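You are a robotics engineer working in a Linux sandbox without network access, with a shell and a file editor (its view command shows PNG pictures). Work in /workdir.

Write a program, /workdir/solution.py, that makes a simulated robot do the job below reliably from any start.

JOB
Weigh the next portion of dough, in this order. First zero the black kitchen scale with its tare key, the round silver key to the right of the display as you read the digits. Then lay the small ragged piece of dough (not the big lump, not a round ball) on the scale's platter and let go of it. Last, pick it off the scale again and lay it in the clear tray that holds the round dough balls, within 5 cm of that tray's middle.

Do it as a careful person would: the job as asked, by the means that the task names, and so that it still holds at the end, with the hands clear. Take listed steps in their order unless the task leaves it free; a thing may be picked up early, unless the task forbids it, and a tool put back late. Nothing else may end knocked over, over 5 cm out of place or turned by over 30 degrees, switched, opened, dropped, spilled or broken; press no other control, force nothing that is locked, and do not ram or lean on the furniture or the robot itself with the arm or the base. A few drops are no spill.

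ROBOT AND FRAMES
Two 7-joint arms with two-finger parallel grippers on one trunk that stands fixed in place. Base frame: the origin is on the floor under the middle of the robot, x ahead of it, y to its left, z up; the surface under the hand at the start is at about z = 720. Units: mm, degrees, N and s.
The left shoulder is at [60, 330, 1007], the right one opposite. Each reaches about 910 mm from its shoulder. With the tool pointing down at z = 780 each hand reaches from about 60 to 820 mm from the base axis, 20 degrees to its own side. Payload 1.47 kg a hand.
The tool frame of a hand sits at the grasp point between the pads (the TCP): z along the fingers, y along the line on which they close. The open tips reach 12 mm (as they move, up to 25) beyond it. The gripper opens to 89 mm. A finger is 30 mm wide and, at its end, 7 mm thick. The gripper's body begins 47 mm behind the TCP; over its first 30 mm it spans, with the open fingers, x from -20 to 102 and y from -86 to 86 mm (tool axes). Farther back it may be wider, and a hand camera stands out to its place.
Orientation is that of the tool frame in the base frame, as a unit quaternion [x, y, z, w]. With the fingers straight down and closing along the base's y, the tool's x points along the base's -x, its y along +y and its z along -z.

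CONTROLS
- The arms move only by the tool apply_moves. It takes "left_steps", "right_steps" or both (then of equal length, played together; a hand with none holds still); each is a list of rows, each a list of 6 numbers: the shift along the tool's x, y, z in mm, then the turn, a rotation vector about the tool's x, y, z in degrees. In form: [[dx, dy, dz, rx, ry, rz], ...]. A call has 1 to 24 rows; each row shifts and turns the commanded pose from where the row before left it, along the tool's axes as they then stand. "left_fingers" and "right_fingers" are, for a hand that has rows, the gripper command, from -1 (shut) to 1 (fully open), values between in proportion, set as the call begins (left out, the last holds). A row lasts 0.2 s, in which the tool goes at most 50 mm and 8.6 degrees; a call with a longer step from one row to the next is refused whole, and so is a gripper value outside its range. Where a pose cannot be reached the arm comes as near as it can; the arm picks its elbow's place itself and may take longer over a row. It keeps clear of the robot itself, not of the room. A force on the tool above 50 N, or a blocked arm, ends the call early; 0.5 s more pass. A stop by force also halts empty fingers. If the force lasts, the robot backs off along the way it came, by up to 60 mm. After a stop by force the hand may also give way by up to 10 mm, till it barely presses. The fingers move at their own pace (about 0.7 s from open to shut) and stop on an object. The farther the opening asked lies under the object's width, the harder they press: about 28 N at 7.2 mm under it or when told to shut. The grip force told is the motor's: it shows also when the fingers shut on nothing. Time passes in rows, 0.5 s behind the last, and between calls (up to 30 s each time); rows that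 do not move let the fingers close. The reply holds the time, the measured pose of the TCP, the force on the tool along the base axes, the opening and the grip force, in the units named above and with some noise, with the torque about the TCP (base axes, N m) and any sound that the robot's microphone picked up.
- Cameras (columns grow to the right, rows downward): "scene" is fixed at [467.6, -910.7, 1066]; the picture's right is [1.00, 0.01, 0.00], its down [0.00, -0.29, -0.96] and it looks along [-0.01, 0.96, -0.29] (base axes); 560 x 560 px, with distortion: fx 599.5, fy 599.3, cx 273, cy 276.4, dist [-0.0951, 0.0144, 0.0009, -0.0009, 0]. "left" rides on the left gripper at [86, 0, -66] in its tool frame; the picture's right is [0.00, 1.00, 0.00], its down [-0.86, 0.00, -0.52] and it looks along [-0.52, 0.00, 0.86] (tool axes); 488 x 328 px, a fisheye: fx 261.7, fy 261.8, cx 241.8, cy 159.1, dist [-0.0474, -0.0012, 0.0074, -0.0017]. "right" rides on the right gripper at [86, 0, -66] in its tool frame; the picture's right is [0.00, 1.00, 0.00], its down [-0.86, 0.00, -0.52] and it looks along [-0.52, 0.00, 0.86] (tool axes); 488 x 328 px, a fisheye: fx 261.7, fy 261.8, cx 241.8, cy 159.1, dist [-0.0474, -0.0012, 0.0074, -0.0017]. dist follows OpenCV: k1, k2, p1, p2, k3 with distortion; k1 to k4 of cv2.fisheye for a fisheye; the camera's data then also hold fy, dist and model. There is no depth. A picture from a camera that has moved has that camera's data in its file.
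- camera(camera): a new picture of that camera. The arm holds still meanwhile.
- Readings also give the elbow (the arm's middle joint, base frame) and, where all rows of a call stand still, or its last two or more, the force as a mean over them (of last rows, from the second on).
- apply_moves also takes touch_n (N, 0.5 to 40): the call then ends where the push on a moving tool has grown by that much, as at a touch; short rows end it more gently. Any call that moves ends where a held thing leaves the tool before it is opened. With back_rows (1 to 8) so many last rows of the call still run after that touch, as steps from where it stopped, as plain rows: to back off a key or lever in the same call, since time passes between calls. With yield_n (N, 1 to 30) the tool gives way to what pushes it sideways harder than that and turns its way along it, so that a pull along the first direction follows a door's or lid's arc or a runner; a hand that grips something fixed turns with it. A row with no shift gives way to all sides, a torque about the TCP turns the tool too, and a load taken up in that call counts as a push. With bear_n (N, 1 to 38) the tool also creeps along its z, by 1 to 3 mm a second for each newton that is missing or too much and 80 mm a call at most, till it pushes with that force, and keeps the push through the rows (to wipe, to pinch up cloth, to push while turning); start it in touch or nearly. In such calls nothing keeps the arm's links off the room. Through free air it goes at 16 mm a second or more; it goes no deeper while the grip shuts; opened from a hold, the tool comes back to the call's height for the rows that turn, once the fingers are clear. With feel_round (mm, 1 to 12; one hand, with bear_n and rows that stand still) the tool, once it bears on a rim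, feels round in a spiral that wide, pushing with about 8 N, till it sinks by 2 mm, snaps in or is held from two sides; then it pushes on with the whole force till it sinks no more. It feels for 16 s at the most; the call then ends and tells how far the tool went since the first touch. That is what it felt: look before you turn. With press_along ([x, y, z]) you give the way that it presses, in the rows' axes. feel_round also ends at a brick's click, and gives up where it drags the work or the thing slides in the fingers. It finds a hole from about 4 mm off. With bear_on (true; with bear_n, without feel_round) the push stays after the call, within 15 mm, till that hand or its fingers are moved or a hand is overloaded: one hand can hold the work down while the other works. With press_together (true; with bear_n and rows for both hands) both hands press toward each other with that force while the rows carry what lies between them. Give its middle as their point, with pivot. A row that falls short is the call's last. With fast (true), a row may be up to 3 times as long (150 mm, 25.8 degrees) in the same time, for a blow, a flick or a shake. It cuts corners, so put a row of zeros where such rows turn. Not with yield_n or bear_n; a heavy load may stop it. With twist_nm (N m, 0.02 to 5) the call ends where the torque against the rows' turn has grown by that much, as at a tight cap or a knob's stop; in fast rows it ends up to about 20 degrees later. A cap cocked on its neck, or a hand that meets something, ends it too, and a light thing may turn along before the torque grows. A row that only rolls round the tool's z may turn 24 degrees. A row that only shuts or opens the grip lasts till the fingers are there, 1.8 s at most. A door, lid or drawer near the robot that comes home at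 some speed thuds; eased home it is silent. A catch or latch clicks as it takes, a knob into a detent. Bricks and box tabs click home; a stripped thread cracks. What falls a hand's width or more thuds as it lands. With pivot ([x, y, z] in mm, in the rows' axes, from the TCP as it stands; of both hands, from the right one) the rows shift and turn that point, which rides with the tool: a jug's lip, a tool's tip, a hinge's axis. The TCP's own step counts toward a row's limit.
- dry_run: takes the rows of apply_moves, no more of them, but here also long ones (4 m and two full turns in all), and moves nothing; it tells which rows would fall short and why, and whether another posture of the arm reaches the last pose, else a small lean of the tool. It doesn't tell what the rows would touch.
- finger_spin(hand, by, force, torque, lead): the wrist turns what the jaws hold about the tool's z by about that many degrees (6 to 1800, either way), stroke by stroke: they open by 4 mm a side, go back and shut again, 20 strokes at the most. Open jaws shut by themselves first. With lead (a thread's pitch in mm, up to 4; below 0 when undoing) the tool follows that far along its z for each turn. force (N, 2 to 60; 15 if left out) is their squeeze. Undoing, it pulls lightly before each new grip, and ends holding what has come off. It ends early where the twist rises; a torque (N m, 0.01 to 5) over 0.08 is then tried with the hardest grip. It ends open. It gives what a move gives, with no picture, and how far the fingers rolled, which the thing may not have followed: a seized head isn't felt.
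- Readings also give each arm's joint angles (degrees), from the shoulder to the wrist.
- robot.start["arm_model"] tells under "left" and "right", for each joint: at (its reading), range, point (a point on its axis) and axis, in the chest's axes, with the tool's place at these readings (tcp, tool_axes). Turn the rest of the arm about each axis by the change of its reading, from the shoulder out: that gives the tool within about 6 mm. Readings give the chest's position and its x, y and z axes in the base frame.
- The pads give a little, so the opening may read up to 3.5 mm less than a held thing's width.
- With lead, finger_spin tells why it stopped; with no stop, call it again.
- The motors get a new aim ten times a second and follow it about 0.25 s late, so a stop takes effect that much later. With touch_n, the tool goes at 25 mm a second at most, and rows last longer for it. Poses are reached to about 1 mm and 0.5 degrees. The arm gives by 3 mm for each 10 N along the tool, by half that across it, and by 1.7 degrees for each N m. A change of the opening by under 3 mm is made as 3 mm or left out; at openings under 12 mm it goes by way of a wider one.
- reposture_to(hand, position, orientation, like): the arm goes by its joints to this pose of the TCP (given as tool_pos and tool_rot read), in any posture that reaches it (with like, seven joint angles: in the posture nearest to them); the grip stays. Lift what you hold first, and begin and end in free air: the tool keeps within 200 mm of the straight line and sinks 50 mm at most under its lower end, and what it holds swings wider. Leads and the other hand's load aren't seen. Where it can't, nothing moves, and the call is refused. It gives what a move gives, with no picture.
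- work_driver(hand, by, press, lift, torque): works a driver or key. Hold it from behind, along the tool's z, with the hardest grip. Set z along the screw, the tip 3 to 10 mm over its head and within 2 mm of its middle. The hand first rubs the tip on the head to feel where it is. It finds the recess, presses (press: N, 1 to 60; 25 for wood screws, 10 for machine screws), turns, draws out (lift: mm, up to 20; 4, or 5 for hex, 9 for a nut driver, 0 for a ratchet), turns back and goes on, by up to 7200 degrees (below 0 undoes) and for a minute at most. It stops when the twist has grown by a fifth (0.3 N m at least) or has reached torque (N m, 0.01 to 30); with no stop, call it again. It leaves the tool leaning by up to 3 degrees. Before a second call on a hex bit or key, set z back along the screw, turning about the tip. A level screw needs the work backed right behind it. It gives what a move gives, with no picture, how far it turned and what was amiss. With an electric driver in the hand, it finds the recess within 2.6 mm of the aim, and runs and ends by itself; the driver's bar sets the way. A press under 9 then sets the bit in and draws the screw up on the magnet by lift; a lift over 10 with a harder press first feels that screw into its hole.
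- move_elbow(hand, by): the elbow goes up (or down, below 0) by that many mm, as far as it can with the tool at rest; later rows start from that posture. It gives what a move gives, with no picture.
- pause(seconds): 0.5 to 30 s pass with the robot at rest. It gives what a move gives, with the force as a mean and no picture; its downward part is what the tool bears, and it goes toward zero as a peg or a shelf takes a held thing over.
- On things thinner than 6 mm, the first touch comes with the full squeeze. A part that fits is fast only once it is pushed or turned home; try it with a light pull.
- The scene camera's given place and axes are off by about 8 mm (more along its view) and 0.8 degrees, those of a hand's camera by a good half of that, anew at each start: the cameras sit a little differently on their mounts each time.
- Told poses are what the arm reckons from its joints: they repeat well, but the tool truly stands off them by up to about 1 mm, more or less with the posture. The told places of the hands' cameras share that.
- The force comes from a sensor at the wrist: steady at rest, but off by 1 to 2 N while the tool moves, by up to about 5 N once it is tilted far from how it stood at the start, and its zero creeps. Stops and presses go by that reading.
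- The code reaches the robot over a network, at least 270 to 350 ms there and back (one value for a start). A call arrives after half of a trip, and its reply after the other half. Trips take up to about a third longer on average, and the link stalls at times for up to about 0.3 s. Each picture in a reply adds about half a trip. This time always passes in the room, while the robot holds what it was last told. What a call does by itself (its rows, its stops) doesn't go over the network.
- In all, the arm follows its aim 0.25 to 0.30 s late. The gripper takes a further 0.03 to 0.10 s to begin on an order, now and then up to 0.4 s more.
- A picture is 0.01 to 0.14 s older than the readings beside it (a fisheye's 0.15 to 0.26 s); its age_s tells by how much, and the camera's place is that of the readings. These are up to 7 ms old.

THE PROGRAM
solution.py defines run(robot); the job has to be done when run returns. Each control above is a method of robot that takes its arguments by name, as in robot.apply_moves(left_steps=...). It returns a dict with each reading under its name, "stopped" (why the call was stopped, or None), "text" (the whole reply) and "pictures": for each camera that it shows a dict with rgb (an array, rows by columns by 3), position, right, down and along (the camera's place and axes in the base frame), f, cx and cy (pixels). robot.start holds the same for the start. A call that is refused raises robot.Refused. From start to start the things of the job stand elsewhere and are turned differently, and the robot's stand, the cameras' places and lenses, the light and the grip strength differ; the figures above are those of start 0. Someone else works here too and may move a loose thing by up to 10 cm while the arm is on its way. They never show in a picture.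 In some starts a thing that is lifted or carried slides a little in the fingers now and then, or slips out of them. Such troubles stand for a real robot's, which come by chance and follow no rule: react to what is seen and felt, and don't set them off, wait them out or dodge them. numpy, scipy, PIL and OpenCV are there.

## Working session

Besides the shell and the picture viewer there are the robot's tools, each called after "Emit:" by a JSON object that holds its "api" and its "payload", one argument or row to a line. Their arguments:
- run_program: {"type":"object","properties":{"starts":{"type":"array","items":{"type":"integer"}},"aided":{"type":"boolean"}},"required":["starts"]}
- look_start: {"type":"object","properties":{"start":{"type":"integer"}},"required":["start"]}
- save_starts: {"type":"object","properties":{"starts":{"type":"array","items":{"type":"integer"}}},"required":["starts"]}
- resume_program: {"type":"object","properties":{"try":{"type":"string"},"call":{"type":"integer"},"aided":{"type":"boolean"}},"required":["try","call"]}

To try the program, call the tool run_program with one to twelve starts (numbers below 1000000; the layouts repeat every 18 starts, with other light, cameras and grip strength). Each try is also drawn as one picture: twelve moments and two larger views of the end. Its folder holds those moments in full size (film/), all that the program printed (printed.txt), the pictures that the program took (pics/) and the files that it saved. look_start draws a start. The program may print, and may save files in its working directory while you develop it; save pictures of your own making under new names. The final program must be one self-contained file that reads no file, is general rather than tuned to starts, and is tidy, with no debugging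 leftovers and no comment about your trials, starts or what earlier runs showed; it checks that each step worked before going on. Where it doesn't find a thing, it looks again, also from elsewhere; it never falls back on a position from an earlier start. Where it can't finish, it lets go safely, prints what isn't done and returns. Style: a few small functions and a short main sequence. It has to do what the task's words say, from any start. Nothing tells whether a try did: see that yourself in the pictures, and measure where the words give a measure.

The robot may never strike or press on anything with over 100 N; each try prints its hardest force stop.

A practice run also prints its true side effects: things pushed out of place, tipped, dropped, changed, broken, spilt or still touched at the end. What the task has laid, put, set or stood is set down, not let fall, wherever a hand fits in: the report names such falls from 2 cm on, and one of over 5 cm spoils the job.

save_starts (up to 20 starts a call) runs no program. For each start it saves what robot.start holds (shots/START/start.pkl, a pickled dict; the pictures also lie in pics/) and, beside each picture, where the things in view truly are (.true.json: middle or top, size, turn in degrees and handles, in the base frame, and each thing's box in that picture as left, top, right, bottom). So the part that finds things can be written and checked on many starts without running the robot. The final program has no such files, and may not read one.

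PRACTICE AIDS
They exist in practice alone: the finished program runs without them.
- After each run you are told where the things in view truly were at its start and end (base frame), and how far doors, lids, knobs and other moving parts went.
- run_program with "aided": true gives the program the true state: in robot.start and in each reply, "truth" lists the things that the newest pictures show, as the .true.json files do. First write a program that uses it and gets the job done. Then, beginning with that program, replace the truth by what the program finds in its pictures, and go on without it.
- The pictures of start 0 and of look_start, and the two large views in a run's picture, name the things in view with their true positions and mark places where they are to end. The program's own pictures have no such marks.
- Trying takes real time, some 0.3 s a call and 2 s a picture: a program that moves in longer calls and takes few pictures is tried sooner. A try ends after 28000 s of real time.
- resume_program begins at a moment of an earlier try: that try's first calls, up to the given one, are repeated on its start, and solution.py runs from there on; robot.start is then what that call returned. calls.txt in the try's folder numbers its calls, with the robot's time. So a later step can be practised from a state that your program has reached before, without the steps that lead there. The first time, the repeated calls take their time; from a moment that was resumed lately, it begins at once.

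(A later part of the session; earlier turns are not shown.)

```bash
cd /workdir && cat dev/final.py
```

```text
"""Tare the kitchen scale, weigh the torn piece of dough, then lay it in the tray of dough balls.

Lengths are in mm and angles in degrees, in the base frame unless said otherwise.
"""
from collections import namedtuple

import cv2
import numpy as np
from scipy import ndimage
from scipy.spatial.transform import Rotation

TABLE_Z = 720.0
KEY_Z, PLATTER_Z = TABLE_Z + 22, TABLE_Z + 28
TRAY_FLOOR_Z, TRAY_RIM_Z = TABLE_Z + 3, TABLE_Z + 15

# Shapes in their own axes. The scale's first axis points up the digits, its second to their left.
SCALE_SHAPE, TRAY_SHAPE = (107, 79, 50), (181, 145, 15)  # half length, half width, corner radius
TARE_KEY, POWER_KEY, PLATTER = (-74, -47), (-74, 47), (30, 0)
BALL_PITCH, PIECE_HEIGHT = 30, 18

SHOULDER, ARM_LENGTH, HAND_LENGTH = (60, 330, 1007), 705, 272
WORK_POSTURE, WRIST_RANGE = [0, 0, 0, 110, 0, 70, -150], (-150, 60)
PARKING = (400, 430)
LOOKOUTS = [(490, 140), (620, -240), (420, 330), (420, -120), (750, -100), (400, 60), (700, 300), (560, -450)]

SURVEY_Z, VIEW_AHEAD = TABLE_Z + 320, 135  # from that height the picture's middle lies this far ahead of the TCP
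CARRY_Z = TABLE_Z + 70  # just clear of the platter, so that a slip is only a short fall
HOVER_HEIGHT, GRASP_HEIGHT = 78, 27  # of the TCP over a surface
CLEARANCE, SQUEEZE = 32, 8.5  # opening over and under the piece's width as it looks
PINCH_FORCE, NARROWEST = 1.2, 13  # N that hold the piece; an opening below which the dough resists much harder
TOLERANCE = 30  # from the middle of the platter or the tray
TRIES = 8

Place = namedtuple('Place', 'xy angle score')
Thing = namedtuple('Thing', 'xy z angle width', defaults=[0])  # z: the surface that the hand works at


class Unfinished(Exception):
    """A step of the job could not be done."""


# ---------------------------------------------------------------- geometry

def heading(angle):
    return np.array([np.cos(np.radians(angle)), np.sin(np.radians(angle))])


def bearing(vector):
    return float(np.degrees(np.arctan2(vector[1], vector[0])))


def distance(a, b):
    return float(np.hypot(a[0] - b[0], a[1] - b[1]))


def rotation(vector):
    return Rotation.from_rotvec(vector, degrees=True)


def outside(shape, u, v):
    """Signed distance from the outline of a rounded rectangle, in its own axes."""
    du, dv = np.abs(u) - shape[0] + shape[2], np.abs(v) - shape[1] + shape[2]
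    return np.hypot(np.maximum(du, 0), np.maximum(dv, 0)) + np.minimum(np.maximum(du, dv), 0) - shape[2]


def square_grid(centre, half, cell):
    steps = np.arange(-(half // cell), half // cell + 1) * float(cell)
    return np.dstack(np.meshgrid(steps, steps, indexing='ij')) + centre


def tip_length(opening):
    """How far the fingertips reach beyond the TCP."""
    return float(np.interp(opening, [0, 20, 35, 55, 70, 89], [24.7, 25.5, 25.0, 22.3, 19.0, 12.7]))


# ---------------------------------------------------------------- seeing

class View:
    """A hand camera's picture as layers that depend little on the lighting.

    light: log brightness. blue: log blue over red, high on the scale and the tray's rim.
    slate: blue and dark at once, about 1 on the tray and 2 on the scale. All three are near zero on the wood.
    dough: the bright pixels that are greener than the wood.
    """

    def __init__(self, picture, tool_pos, tool_rot, opening):
        self.picture, self.tool_pos, self.tool_rot, self.opening = picture, tool_pos, tool_rot, opening
        self.close_up = tool_pos[2] < SURVEY_Z - 100
        rgb = cv2.GaussianBlur(picture['rgb'].astype(np.float32), (0, 0), 1.2)
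        rgb += 0.012 * np.maximum(rgb - 205, 0) ** 2  # cameras compress their highlights
        red, green, blue = np.log(rgb + 8).transpose(2, 0, 1)
        self.clear = self.clear_pixels()
        lit = self.clear & (green > np.percentile(green[self.clear], 80) - 0.6)
        self.light = green - np.median(green[lit])
        self.blue = blue - red - np.percentile((blue - red)[lit], 10)
        self.slate = 4 * self.blue - self.light / 2
        excess = 1.58 * green - red - 0.58 * blue
        excess += 0.03 * np.minimum(self.light, 0.5) - np.median(excess[lit])
        self.dough = (excess > 0.042) & (self.blue < 0.28) & (self.light > -1.3)

    def pixels(self, points):
        """Columns and rows at which points in the room appear."""
        camera = self.picture
        x, y, z = ((points - camera['position']) @ camera[axis] for axis in ('right', 'down', 'along'))
        radius = np.hypot(x, y) + 1e-9
        angle = np.minimum(np.arctan2(radius, z), 1.4)
        bent = angle * np.polyval([*camera['dist'][::-1], 1], angle ** 2) / radius
        return (np.float32(camera['cx'] + camera['f'] * bent * x),
                np.float32(camera['cy'] + camera['fy'] * bent * y))

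    def box_mask(self, *spans):
        """The pixels that a box in the tool's axes covers."""
        corners = np.array(np.meshgrid(*spans)).reshape(3, -1).T
        outline = np.int32(np.column_stack(self.pixels(self.tool_rot.apply(corners) + self.tool_pos)))
        mask = np.zeros(self.picture['rgb'].shape[:2], np.uint8)
        return cv2.fillConvexPoly(mask, cv2.convexHull(outline), 1) > 0

    def clear_pixels(self):
        """Pixels within the lens's circle that the hand's own fingers don't cover."""
        height, width = self.picture['rgb'].shape[:2]
        rows, columns = np.mgrid[:height, :width]
        hidden = np.hypot(columns - self.picture['cx'], rows - self.picture['cy']) > 0.52 * width
        hidden |= rows > 0.93 * height
        tip = tip_length(self.opening)
        for side in (-1, 1):
            for thickness, depth in ((10, (tip - 45, tip)), (22, (-47, tip - 33)), (45, (-60, -35))):
                hidden |= self.box_mask((-16, 16), side * (self.opening / 2 + np.array([0, thickness])), depth)
        return ~ndimage.binary_dilation(hidden, iterations=9)

    def from_above(self, layer, grid, z):
        """The layer as it lies on the plane at height z."""
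        points = np.dstack([grid, np.full(grid.shape[:2], z)])
        return cv2.remap(np.float32(layer), *self.pixels(points), cv2.INTER_LINEAR)

    def contrast(self, layer, grid, z, size):
        """The layer from above, less its mean over about size mm; zero where it is not seen."""
        seen = np.float32(self.from_above(self.clear, grid, z) > 0.99)
        flat = self.from_above(layer, grid, z) * seen
        return (flat - blur(flat, grid, size) / (blur(seen, grid, size) + 1e-4)) * seen

    def dough_between_fingers(self):
        half, tip = self.opening / 2 + 5, tip_length(self.opening)
        return self.dough[self.box_mask((-12, 8), (-half, half), (tip - 14, tip - 6))].mean() > 0.06


def find_camera(view):
    """How far the camera sits off its given place, in the tool's axes, going by the dark outline of the fingers."""
    shifts = np.mgrid[-24:25:1.5, -24:25:1.5, -24:25:1.5].reshape(3, -1).T

    def light_along_outline(margin):
        x, z = 15 + margin, tip_length(view.opening) + margin
        inner, outer = view.opening / 2 - margin, view.opening / 2 + 7 + margin
        corners = np.array([(x, outer + 1, z - 22), (x, outer, z), (x, inner, z), (-x, inner, z), (-x, inner, z - 25)])
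        outline = np.linspace(corners[:-1], corners[1:], 6).reshape(-1, 3)
        points = np.vstack([outline, outline * [1, -1, 1]]) - shifts[:, None]
        columns, rows = view.pixels(points @ view.tool_rot.as_matrix().T + view.tool_pos)
        return ndimage.map_coordinates(view.light, [rows, columns], order=0, mode='nearest')

    scores = np.tanh(2 * (light_along_outline(1.5) - light_along_outline(-1.5))).mean(1)
    return shifts[scores.argmax()] if scores.max() > 0.75 else None


def blur(layer, grid, size):
    return cv2.GaussianBlur(layer, (0, 0), size / distance(grid[0, 0], grid[0, 1]))


def best_fit(terms, grid, angles, size):
    """The place at which the patterns, functions of the thing's own axes, best match their layers."""
    offsets = square_grid((0, 0), size, distance(grid[0, 0], grid[0, 1]))
    fits = []
    for angle in angles:
        u, v = offsets @ heading(angle), offsets @ heading(angle + 90)
        score = sum(cv2.filter2D(layer, -1, np.float32(pattern(u, v)), borderType=cv2.BORDER_CONSTANT)
                    for layer, pattern in terms)
        fits.append(Place(grid[np.unravel_index(score.argmax(), score.shape)], float(angle), float(score.max())))
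    return max(fits, key=lambda fit: fit.score)


def edge_pattern(gap, band):
    """Mean just inside an outline less the mean just outside it."""
    inner, outer = (np.clip(1 - np.abs(2 * gap / band + side), 0, 1) for side in (1, -1))
    return inner / inner.sum() - outer / outer.sum()


def find_on_scale(view, near, offset, z):
    """A point of the scale, which is a dark rounded slab with two bright round keys at one end."""
    def outline(u, v):
        return edge_pattern(outside(SCALE_SHAPE, u, v), 14)

    def keys(u, v):
        return edge_pattern(np.minimum(*(np.hypot(u - a, v - b) for a, b in (TARE_KEY, POWER_KEY))) - 9, 7)

    def fit(grid, angles):
        dark = view.contrast(np.clip(view.slate, 0.5, 1.5), grid, KEY_Z, 15)
        light = np.tanh(view.contrast(view.light, grid, KEY_Z, 5) / 0.15)
        return best_fit([(dark, outline), (0.3 * light, keys)], grid, angles, 135)

    rough = fit(square_grid(near, 400, 3), range(0, 360, 4))
    xy, angle, score = fit(square_grid(rough.xy, 140, 1), rough.angle + np.arange(-4, 4.1))
    if score < (0.4 if view.close_up else 0.55):  # close up, the fingers hide part of it
        return None
    return Thing(xy + offset[0] * heading(angle) + offset[1] * heading(angle + 90), z, angle)


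def find_balls(view, grid):
    """A map that is 1 at the middle of each small round bulge of dough that has others beside it."""
    cell, z = distance(grid[0, 0], grid[0, 1]), TRAY_FLOOR_Z + BALL_PITCH / 2
    dough = view.from_above(view.dough, grid, z)
    lump = ndimage.binary_dilation(blur(dough, grid, 45) > 0.7, iterations=int(120 / cell))
    bulge = blur(view.contrast(view.light, grid, z, 9), grid, 5)
    peaks = (bulge > 0.02) & (bulge == ndimage.maximum_filter(bulge, int(0.8 * BALL_PITCH / cell)))
    peaks &= (blur(dough, grid, 8) > 0.4) & ~lump
    gaps = np.linalg.norm(grid[peaks][:, None] - grid[peaks], axis=2)
    balls = np.zeros(peaks.shape, np.float32)
    balls[peaks] = (np.abs(gaps - BALL_PITCH) < 7).sum(1) >= 2
    return balls


def find_tray(view, near):
    """The middle of a bluish rectangular rim that has rows of dough balls along one of its short sides."""
    def outline(u, v):
        return edge_pattern(outside(TRAY_SHAPE, u, v), 14)

    def ends(u, v):
        return (outside(TRAY_SHAPE, u, v) < -5) * np.where(np.abs(u) > TRAY_SHAPE[0] - 3 * BALL_PITCH, 1, 0.3)

    grid = square_grid(near, 450, 3)
    rim, balls = view.contrast(np.clip(view.blue, 0, 0.35), grid, TRAY_RIM_Z, 15), find_balls(view, grid)
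    if balls.sum() < 5:
        return None
    tray = best_fit([(rim, outline), (0.1 * balls / balls.sum(), ends)], grid, range(0, 180, 2), 240)
    if tray.score < (0.145 if view.close_up else 0.135):  # close up, a part of the rim can mislead
        return None
    return Thing(tray.xy, TRAY_FLOOR_Z, tray.angle)


def best_grasp(points, obstacles):
    """Yaw and width of the narrowest pinch that leaves room for the fingers; points about the piece's middle."""
    grasps = []
    for yaw in range(0, 180, 5):
        along, across = heading(yaw), heading(yaw + 90)
        width = np.ptp(points[np.abs(points @ along) < 15] @ across)
        blocked = (np.abs(obstacles @ along) < 20) & (np.abs(obstacles @ across) < (width + CLEARANCE) / 2 + 14)
        grasps.append((4 * np.std(points @ across) + 0.3 * blocked.sum(), yaw, width))
    return min(grasps)[1:]


def find_piece(view, near):
    """The small lone blob of dough nearest to where it is expected, on the table, the tray or the platter."""
    cell, pieces = 1.25, []
    grid = square_grid(near, 350, cell)
    for ground, least, most in ((TABLE_Z, -np.inf, 0.6), (TRAY_FLOOR_Z, 0.6, 1.5), (PLATTER_Z, 1.5, np.inf)):
        dough, blue, slate, clear = (view.from_above(layer, grid, ground + PIECE_HEIGHT / 2)
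                                     for layer in (view.dough, view.blue, view.slate, view.clear))
        dough = blur(dough, grid, 1.5) > 0.5
        labels, _ = ndimage.label(ndimage.binary_fill_holes(dough))
        areas = np.bincount(labels.ravel()) * cell ** 2
        for label in np.flatnonzero((areas > 400) & (areas < 2700)):
            gap = cv2.distanceTransform(np.uint8(labels != label), cv2.DIST_L2, 3) * cell
            points, ring = grid[gap == 0], (gap > 4) & (gap < 12)
            xy, lone = points.mean(0), clear[gap < 3].min() > 0.5 and dough[ring].mean() < 0.15
            if lone and least <= np.median(slate[ring]) < most and np.linalg.norm(points - xy, axis=1).max() < 48:
                raised = dough | (blue > np.median(blue[ring]) + 0.15)
                obstacles = grid[(gap > 4) & (gap < 60) & raised & (clear > 0.5)]
                pieces.append(Thing(xy, ground, *best_grasp(points - xy, obstacles - xy)))
    return min(pieces, key=lambda piece: distance(piece.xy, near), default=None)


FINDERS = {
    'tare key': lambda view, near: find_on_scale(view, near, TARE_KEY, KEY_Z),
    'platter': lambda view, near: find_on_scale(view, near, PLATTER, PLATTER_Z),
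    'tray': find_tray,
    'piece': find_piece,
}


# ---------------------------------------------------------------- moving

class Hand:
    """One arm, worked with the fingers pointing down. Its yaw is the way that its camera faces."""

    def __init__(self, robot, side):
        self.robot, self.side, self.sign = robot, side, 1 if side == 'left' else -1
        self.shoulder, self.parking = (np.array([x, self.sign * y]) for x, y in (SHOULDER[:2], PARKING))
        self.note(robot.start)
        self.camera_shift = None
        self.calibrate(robot.start['pictures'][side])

    def note(self, reply):
        self.pos = np.array(reply[f'{self.side}_tool_pos'])
        self.rot = Rotation.from_quat(reply[f'{self.side}_tool_rot'])
        self.xy, self.yaw = self.pos[:2], bearing(self.rot.apply([-1, 0, 0]))
        self.opening, self.wrist = reply[f'{self.side}_opening'], reply[f'{self.side}_joint angles'][6]
        self.grip_force = reply[f'{self.side}_grasp_force']
        self.stopped, self.heard = reply.get('stopped') or '', reply.get('heard') or ''

    def orientation(self, xy, z, yaw):
        """Fingers down, leaning outward where the arm would not reach otherwise."""
        reach = np.sqrt(ARM_LENGTH ** 2 - (z + HAND_LENGTH - SHOULDER[2]) ** 2)
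        lean = np.clip(np.degrees((distance(xy, self.shoulder) - reach) / HAND_LENGTH), 0, 25)
        axis = heading(bearing(xy - self.shoulder) - 90)
        return rotation([*lean * axis, 0]) * rotation([0, 0, yaw]) * rotation([0, 180, 0])

    def turn_for(self, xy, yaw, symmetry=360):
        """The turn that brings the hand at xy as near to that yaw as the wrist allows."""
        turns = np.arange(-360, 361)
        swing = bearing(xy - self.shoulder) - bearing(self.xy - self.shoulder)
        wrist = self.wrist + self.sign * (turns - swing)
        turns = turns[(wrist > WRIST_RANGE[0]) & (wrist < WRIST_RANGE[1])]
        miss = np.abs((self.yaw + turns - yaw + symmetry / 2) % symmetry - symmetry / 2)
        return turns[np.argmin(miss + 0.05 * np.abs(turns))]

    def rows(self, xy, z, turn, step):
        """Steps in the tool's own axes that lead straight there."""
        shift, roll = np.array([*xy, z]) - self.pos, np.array([0, 0, -turn])
        tilt = (self.orientation(xy, z, self.yaw + turn) * (self.rot * rotation(roll)).inv()).as_rotvec(degrees=True)
        count = int(max(np.linalg.norm(shift) / step, (abs(turn) + np.linalg.norm(tilt)) / 8)) + 1
        shares = np.linspace(0, 1, count + 1)[:, None]
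        poses = rotation(shares * tilt) * self.rot * rotation(shares * roll)
        into_tool = poses[:-1].inv()
        return np.hstack([into_tool.apply(shift / count), (into_tool * poses[1:]).as_rotvec(degrees=True)]).tolist()

    def send(self, rows, opening=None, **options):
        if opening is not None:
            options[f'{self.side}_fingers'] = float(np.clip(opening / 44.5 - 1, -1, 1))
        self.note(self.robot.apply_moves(**{f'{self.side}_steps': rows}, **options))

    def go(self, xy, z, turn=0, step=40, **options):
        rows = self.rows(xy, z, turn, step)
        for first in range(0, len(rows), 24):
            self.send(rows[first:first + 24], **options)
            if self.stopped:
                break

    def grip(self, opening):
        self.send([[0.0] * 6], opening)

    def pinch(self, opening, force):
        """Shut the fingers to that opening, then in small steps until the dough presses back with that force."""
        self.grip(max(opening, NARROWEST))
        for _ in range(3):
            if self.grip_force < force and self.opening > NARROWEST - 0.5:
                self.grip(self.opening - 3.1)

    def calibrate(self, picture):
        """Learn the camera's true place from the first picture that shows the open fingers well."""
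        if self.camera_shift is None and self.opening > 85:
            self.camera_shift = find_camera(View(picture, self.pos, self.rot, self.opening))

    def look(self):
        picture = self.robot.camera(camera=self.side)['pictures'][self.side]
        self.calibrate(picture)
        if self.camera_shift is not None:
            picture = dict(picture, position=picture['position'] + self.rot.apply(self.camera_shift))
        return View(picture, self.pos, self.rot, self.opening)

    def look_down_at(self, xy):
        turn = self.turn_for(xy, bearing(xy - self.shoulder))
        self.go(xy - VIEW_AHEAD * heading(self.yaw + turn), SURVEY_Z, turn, opening=89)
        return self.look()

    def park(self):
        if distance(self.xy, self.parking) > 30:
            self.go(self.parking, SURVEY_Z, self.turn_for(self.parking, self.yaw))

    def get_ready(self):
        """Park in a posture that leaves the arm its full reach."""
        self.go(self.xy, SURVEY_Z)
        orientation = self.orientation(self.parking, SURVEY_Z, self.sign * 55).as_quat().tolist()
        try:
            self.note(self.robot.reposture_to(hand=self.side, position=[*map(float, self.parking), SURVEY_Z],
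                                              orientation=orientation, like=WORK_POSTURE))
        except self.robot.Refused:
            self.park()

    def set_down(self, z):
        """Lower what is held until it rests; a touch well above the height z is felt for once more."""
        for _ in range(2):
            self.go(self.xy, TABLE_Z + 20, step=3, touch_n=2)
            if self.pos[2] < z + GRASP_HEIGHT + 10 or 'force' not in self.stopped:
                break

    def let_go(self):
        self.grip(self.opening + 30)
        self.go(self.xy, PLATTER_Z + HOVER_HEIGHT, step=15)


class Workplace:
    """Both hands, and where each thing was last seen."""

    def __init__(self, robot):
        self.hands, self.last_seen = [Hand(robot, 'left'), Hand(robot, 'right')], {}

    def hand_for(self, *points):
        """The hand that best reaches all the points; the other gets out of its way."""
        hand, other = sorted(self.hands, key=lambda hand: max(distance(hand.shoulder, xy) for xy in points))
        other.park()
        return hand

    def locate(self, name):
        """See a thing from right above it, first where it last was, then from other lookouts."""
        for spot in ([self.last_seen[name]] if name in self.last_seen else []) + list(np.array(LOOKOUTS)):
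            for _ in range(3):
                thing = FINDERS[name](self.hand_for(spot).look_down_at(spot), spot)
                if not thing or min(distance(hand.shoulder, thing.xy) for hand in self.hands) > 870:
                    break
                if distance(thing.xy, spot) < 40:
                    self.last_seen[name] = thing.xy
                    return thing
                spot = thing.xy
        raise Unfinished(f'the {name} was not found')


# ---------------------------------------------------------------- the job

def close_in(hand, name, thing, opening, symmetry):
    """Hover over a thing and see it from close by; None if it is no longer there."""
    hand.go(thing.xy, thing.z + HOVER_HEIGHT, hand.turn_for(thing.xy, thing.angle, symmetry), opening=opening)
    thing = FINDERS[name](hand.look(), thing.xy)
    return thing if thing and distance(thing.xy, hand.xy) < 35 else None


def press(hand, xy, depth):
    """Press a key with the shut fingertips, the arm's give making the force; tells whether it clicked."""
    level = KEY_Z + tip_length(0)
    hand.go(xy, level + 9)
    hand.go(xy, level - depth, step=2, touch_n=20)
    clicked = 'click' in hand.heard
    hand.go(xy, KEY_Z + HOVER_HEIGHT)
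    return clicked


def tare(place):
    """Press the tare key; after each miss a little deeper, and to another side of where it seems to be."""
    for attempt in range(TRIES):
        key = place.locate('tare key')
        hand = place.hand_for(key.xy)
        key = close_in(hand, 'tare key', key, opening=0, symmetry=360)
        if key and press(hand, key.xy + 2 * attempt * heading(135 * attempt), depth=5.5 + attempt):
            return
    raise Unfinished('the tare key did not click')


def pick(hand, piece, again):
    """Pinch the piece lightly and lift it; tells whether it came up.

    When it is tried again it may lie anywhere, so the fingers feel for the ground and pinch a little tighter.
    """
    piece = close_in(hand, 'piece', piece, opening=piece.width + CLEARANCE, symmetry=180)
    if not piece:
        return False
    hand.go(piece.xy, piece.z + 55, hand.turn_for(piece.xy, piece.angle, 180), opening=piece.width + CLEARANCE)
    hand.go(piece.xy, TABLE_Z + 15 if again else piece.z + GRASP_HEIGHT, step=3, touch_n=3)
    if hand.stopped:
        hand.go(hand.xy, hand.pos[2] + GRASP_HEIGHT - tip_length(hand.opening))
    if not hand.look().dough_between_fingers():
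        return False
    hand.pinch(piece.width - SQUEEZE, PINCH_FORCE + 0.6 * again)
    hand.go(hand.xy, CARRY_Z, step=10)
    held = not hand.stopped and hand.look().dough_between_fingers()
    if not held:
        hand.set_down(piece.z)  # shadow can hide the piece, so the fingers never open in the air
    return held


def carry(hand, name, goal):
    """Bring the piece over the goal, following it if it has been moved."""
    for _ in range(2):
        hand.go(goal.xy, CARRY_Z, hand.turn_for(goal.xy, hand.yaw), step=20)
        seen = not hand.stopped and FINDERS[name](hand.look(), goal.xy)
        if not (seen and 20 < distance(seen.xy, goal.xy) < 130 and heading(seen.angle) @ heading(goal.angle) > 0.8):
            return
        goal = seen


def transfer(place, name):
    """Lay the piece in the middle of the platter or the tray, anew until it is seen lying there."""
    for attempt in range(TRIES + 1):
        piece, goal = place.locate('piece'), place.locate(name)
        if distance(piece.xy, goal.xy) < TOLERANCE:
            return
        if attempt < TRIES:
            hand = place.hand_for(piece.xy, goal.xy)
            if pick(hand, piece, again=attempt > 0):
                carry(hand, name, goal)
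                hand.set_down(goal.z)
            hand.let_go()
            place.last_seen['piece'] = hand.xy
    raise Unfinished(f'the piece did not get to the middle of the {name}')


def withdraw(place):
    """Set down whatever a hand may still hold and get the hands clear."""
    for hand in place.hands:
        if hand.pos[2] < PLATTER_Z + HOVER_HEIGHT - 10:
            if hand.look().dough_between_fingers():
                hand.set_down(TABLE_Z)
            hand.let_go()


def run(robot):
    place = Workplace(robot)
    to_do = ['tare the scale', 'lay the piece on the platter', 'lay the piece in the tray']
    try:
        for hand in place.hands:
            hand.get_ready()
        tare(place)
        to_do.pop(0)
        transfer(place, 'platter')
        to_do.pop(0)
        transfer(place, 'tray')
        print('Done: the scale was tared, and the piece was weighed and lies in the tray.')
    except (Unfinished, robot.Refused) as reason:
        print(f'Not done: {"; ".join(to_do)} ({reason}).')
        withdraw(place)
```

```bash
cd /workdir && ls; ls dev; cat dev/shim.py; cat dev/grips.sh; cat dev/sum.py; cat dev/mkdrop.py
```

```text
dev
pics
runs
shots
solution.py
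start0
tab.py
aided.py
alld.py
base.py
cal.py
d2.py
data.py
ev1.py
ev2.py
ev3.py
ev4.py
ev5.py
ev6.py
exp.py
feat.py
final.py
geo.py
grips.sh
keyset.py
layouts.pkl
mkdrop.py
mkstale.py
mont.py
shim.py
stats.py
sum.py
v1.py
v2.py
v3.py
v4.py
v5.py
vision.py


# ---- development logging ----
import pickle as _pk
_LOG, _DATA, _T = [], [], [0]
def _log(*a): _LOG.append(f'{_T[0]:6.1f} ' + ' '.join(str(x) for x in a))
_note = Hand.note
def _note2(self, reply):
    _note(self, reply); _T[0] = reply['time_s']
    extra = [l[:110] for l in reply.get('text', '').split('\n') if 'reach' in l]
    _log(self.side[0], self.pos, f'yaw {self.yaw:.0f} o {self.opening} Fz', reply[self.side + '_contact_force'][2], 'G', reply[self.side + '_grasp_force'], 'j', [round(a) for a in reply[self.side + '_joint angles']], self.heard, self.stopped[:90], *extra)
Hand.note = _note2
_look = Hand.look
def _look2(self):
    v = _look(self); p = dict(v.picture); p['png'] = cv2.imencode('.png', p.pop('rgb'))[1]
    _DATA.append(dict(tag='', side=self.side, pic=p, pos=self.pos, quat=self.rot.as_quat(), opening=self.opening, truth={}, t=_T[0]))
    return v
Hand.look = _look2
_bf = best_fit; _S = [None]
def best_fit(*a):
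    r = _bf(*a); _S[0] = round(r.score, 3); return r
def _wrap(name, f):
    def g(view, near):
        _S[0] = None; t = f(view, near); _DATA[-1].update(tag=name, near=near, found=tuple(t) if t else None)
        _log(f'  SEE #{len(_DATA)-1} {name} near', np.round(near), '->', t and (np.round(t.xy), t.z, round(t.angle), round(float(t.width), 1)), 'score', _S[0])
        return t
    return g
for _n in FINDERS: FINDERS[_n] = _wrap(_n, FINDERS[_n])
_fc = find_camera
def find_camera(view):
    r = _fc(view); _log('  CAMERA', r); return r
_dbf = View.dough_between_fingers
def _dbf2(self):
    half, tip = self.opening / 2 + 5, tip_length(self.opening)
    _log(f'  BETWEEN #{len(_DATA)-1}', round(float(self.dough[self.box_mask((-12, 8), (-half, half), (tip - 14, tip - 6))].mean()), 2))
    return _dbf(self)
View.dough_between_fingers = _dbf2
_run = run
def run(robot):
    try: _run(robot)
    finally:
        open('log.txt', 'w').write('\n'.join(_LOG) + '\n'); _pk.dump(_DATA, open('data2.pkl', 'wb'))
for r in runs/$1_*; do echo -n "${r#runs/}: "; grep -E " o ([1-9]|[12][0-9])\.[0-9] " $r/log.txt | awk '{for(i=1;i<=NF;i++){if($i=="o")o=$(i+1); if($i=="G")g=$(i+1)} printf "%s%s/%s ", $2, o, g} END{print ""}'; done
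import sys,glob,re
for f in sorted(glob.glob(f'/workdir/runs/{sys.argv[1]}*/log.txt')):
    L=open(f).read().split('\n'); out=[]; last=None
    for l in L:
        m=re.search(r'SEE #(\d+) (\w+).*-> (.*) score (\S+)',l)
        if m:
            r=m[3]; n=m[2][:2]
            out.append(f"{m[1]}{n}:"+('None' if r=='None' else '')+(m[4] if m[4]!='None' else '')+(r.split(',')[-1].strip(' )') if n=='pi' and r!='None' else ''))
        elif 'BETWEEN' in l: out.append('b'+l.split()[-1]+f'/o{last}')
        else:
            m=re.search(r' o (\S+) Fz (\S+) j \[.*?\] ?(.*)',l)
            if m:
                last=m[1]; e=m[3].strip()
                if e: out.append('<'+('touch '+l.split(']')[0].split()[-1][:5]+' o'+last if 'changed by' in e else e[:70]+' F'+m[2])+'>')
    print(f.split('/')[-2],' '.join(out))
import pickle,sys
plans=eval(sys.argv[1])
keyed={tuple(pickle.load(open(f'/workdir/shots/{s}/start.pkl','rb'))['left_tool_pos']):p for s,p in plans.items()}
open('/workdir/solution.py','w').write(open('/workdir/dev/final.py').read()+open('/workdir/dev/shim.py').read()+f'''

_PLANS={keyed!r}
_carry=carry; _PLAN=[]
def carry(hand,name,goal):
    if _PLAN and _PLAN[0][0]==name:
        xy=np.array(_PLAN.pop(0)[1:],float); hand.go(xy,CARRY_Z,hand.turn_for(xy,hand.yaw),step=20); _log('TEST DROP',xy); o=hand.opening; hand.grip(o+30); hand.grip(o)
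    return _carry(hand,name,goal)
_run2=run
def run(robot):
    _PLAN[:]=min(_PLANS.items(),key=lambda kv:np.linalg.norm(np.array(kv[0])-robot.start['left_tool_pos']))[1]; _run2(robot)
''')
```

```bash
cd /workdir && ls runs | tail -30; bash dev/grips.sh 029; bash dev/grips.sh 030; bash dev/grips.sh 028
```

```text
025_start180010
025_start270011
025_start360012
025_start450013
025_start540014
025_start630015
025_start720016
025_start810017
025_start900005
025_start90009
025_start990006
026_start720016
026_start90009
027_start13
027_start720016
027_start77
027_start90009
028_start123453
028_start234574
028_start345678
028_start456791
029_start123453
029_start234574
029_start50
029_start555555
029_start666667
029_start777779
030_start1
030_start3
030_start7
029_start123453: l18.7/1.2 l18.7/0.7 l18.4/0.7 l18.7/0.4 r15.6/0.8 r12.9/2.3 r12.2/1.4 r12.2/1.3 r12.2/1.5 
029_start234574: l18.7/0.6 l15.6/1.9 l15.1/0.8 l15.1/0.8 l15.1/1.3 r13.3/1.4 r12.7/1.7 r12.7/1.0 r12.7/0.4 
029_start50: l19.2/1.4 l19.2/0.6 l19.2/0.7 l19.2/0.5 r14.3/2.7 r14.0/1.2 r13.5/0.5 r14.0/0.8 
029_start555555: l21.1/1.0 l18.3/1.1 l15.3/1.5 l14.8/1.4 l14.8/0.4 l14.8/0.2 r13.6/1.0 r11.6/2.9 r11.2/2.5 r10.8/1.3 r11.2/2.0 
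029_start666667: l19.9/1.3 l19.9/0.2 l19.9/0.5 l19.9/0.7 r14.5/2.5 r14.1/1.3 r14.1/0.8 r14.1/1.0 
029_start777779: l18.9/1.2 l18.5/0.7 l18.5/0.5 l18.5/1.0 r13.7/2.2 r13.2/1.2 r13.2/0.9 r13.2/1.2 
030_start1: l18.8/1.8 l18.4/1.0 l18.4/1.1 l18.4/0.8 r13.6/2.5 r13.2/1.6 r13.2/1.0 r13.2/0.1 r13.2/0.0 r13.2/0.0 r14.0/2.8 r13.2/1.6 r13.2/0.9 r13.2/1.9 
030_start3: l18.8/1.5 l18.4/0.2 l18.4/0.1 l18.4/0.1 l18.4/0.2 l18.4/0.1 l13.2/2.4 l12.8/1.2 l12.4/1.0 l12.8/0.9 r13.2/0.7 r3.2/26.3 r10.0/0.9 r10.4/1.0 r12.8/0.0 r7.6/7.1 r6.8/5.9 r6.4/4.7 r7.2/0.0 r7.2/0.0 r7.2/0.3 r23.2/0.3 r19.6/2.0 r19.6/0.0 r19.2/0.8 r19.6/0.3 
030_start7: l19.2/1.8 l19.2/1.2 l19.2/1.0 l19.2/0.4 r14.8/1.8 r14.5/1.0 r14.5/1.1 r14.5/0.1 r14.5/0.1 r14.5/0.1 r27.5/0.7 r24.0/0.3 r18.8/1.5 r18.8/0.5 r18.8/0.5 r18.8/0.2 r18.8/0.0 r18.8/0.1 r15.2/1.9 r15.2/1.0 r15.2/1.0 r15.2/1.4 
028_start123453: l19.7/1.0 l19.7/0.6 l19.7/0.5 l19.7/0.5 r16.7/1.0 r16.3/0.1 r16.3/0.1 r16.3/0.2 r13.6/2.2 r13.3/0.9 r13.3/1.1 r13.9/0.3 
028_start234574: l18.7/1.6 l18.7/0.3 l18.5/0.7 l18.7/0.8 r15.1/2.0 r12.0/2.4 r11.7/0.9 r11.7/2.1 
028_start345678: l18.9/1.0 l18.5/1.0 l18.5/0.3 l18.5/0.6 r13.7/2.2 r13.2/1.6 r13.2/0.8 r13.2/1.5 
028_start456791: l18.4/1.2 l18.4/1.0 l18.4/0.5 l18.4/0.5 r13.7/2.6 r13.1/2.1 r13.1/1.2 r13.1/1.5 
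```

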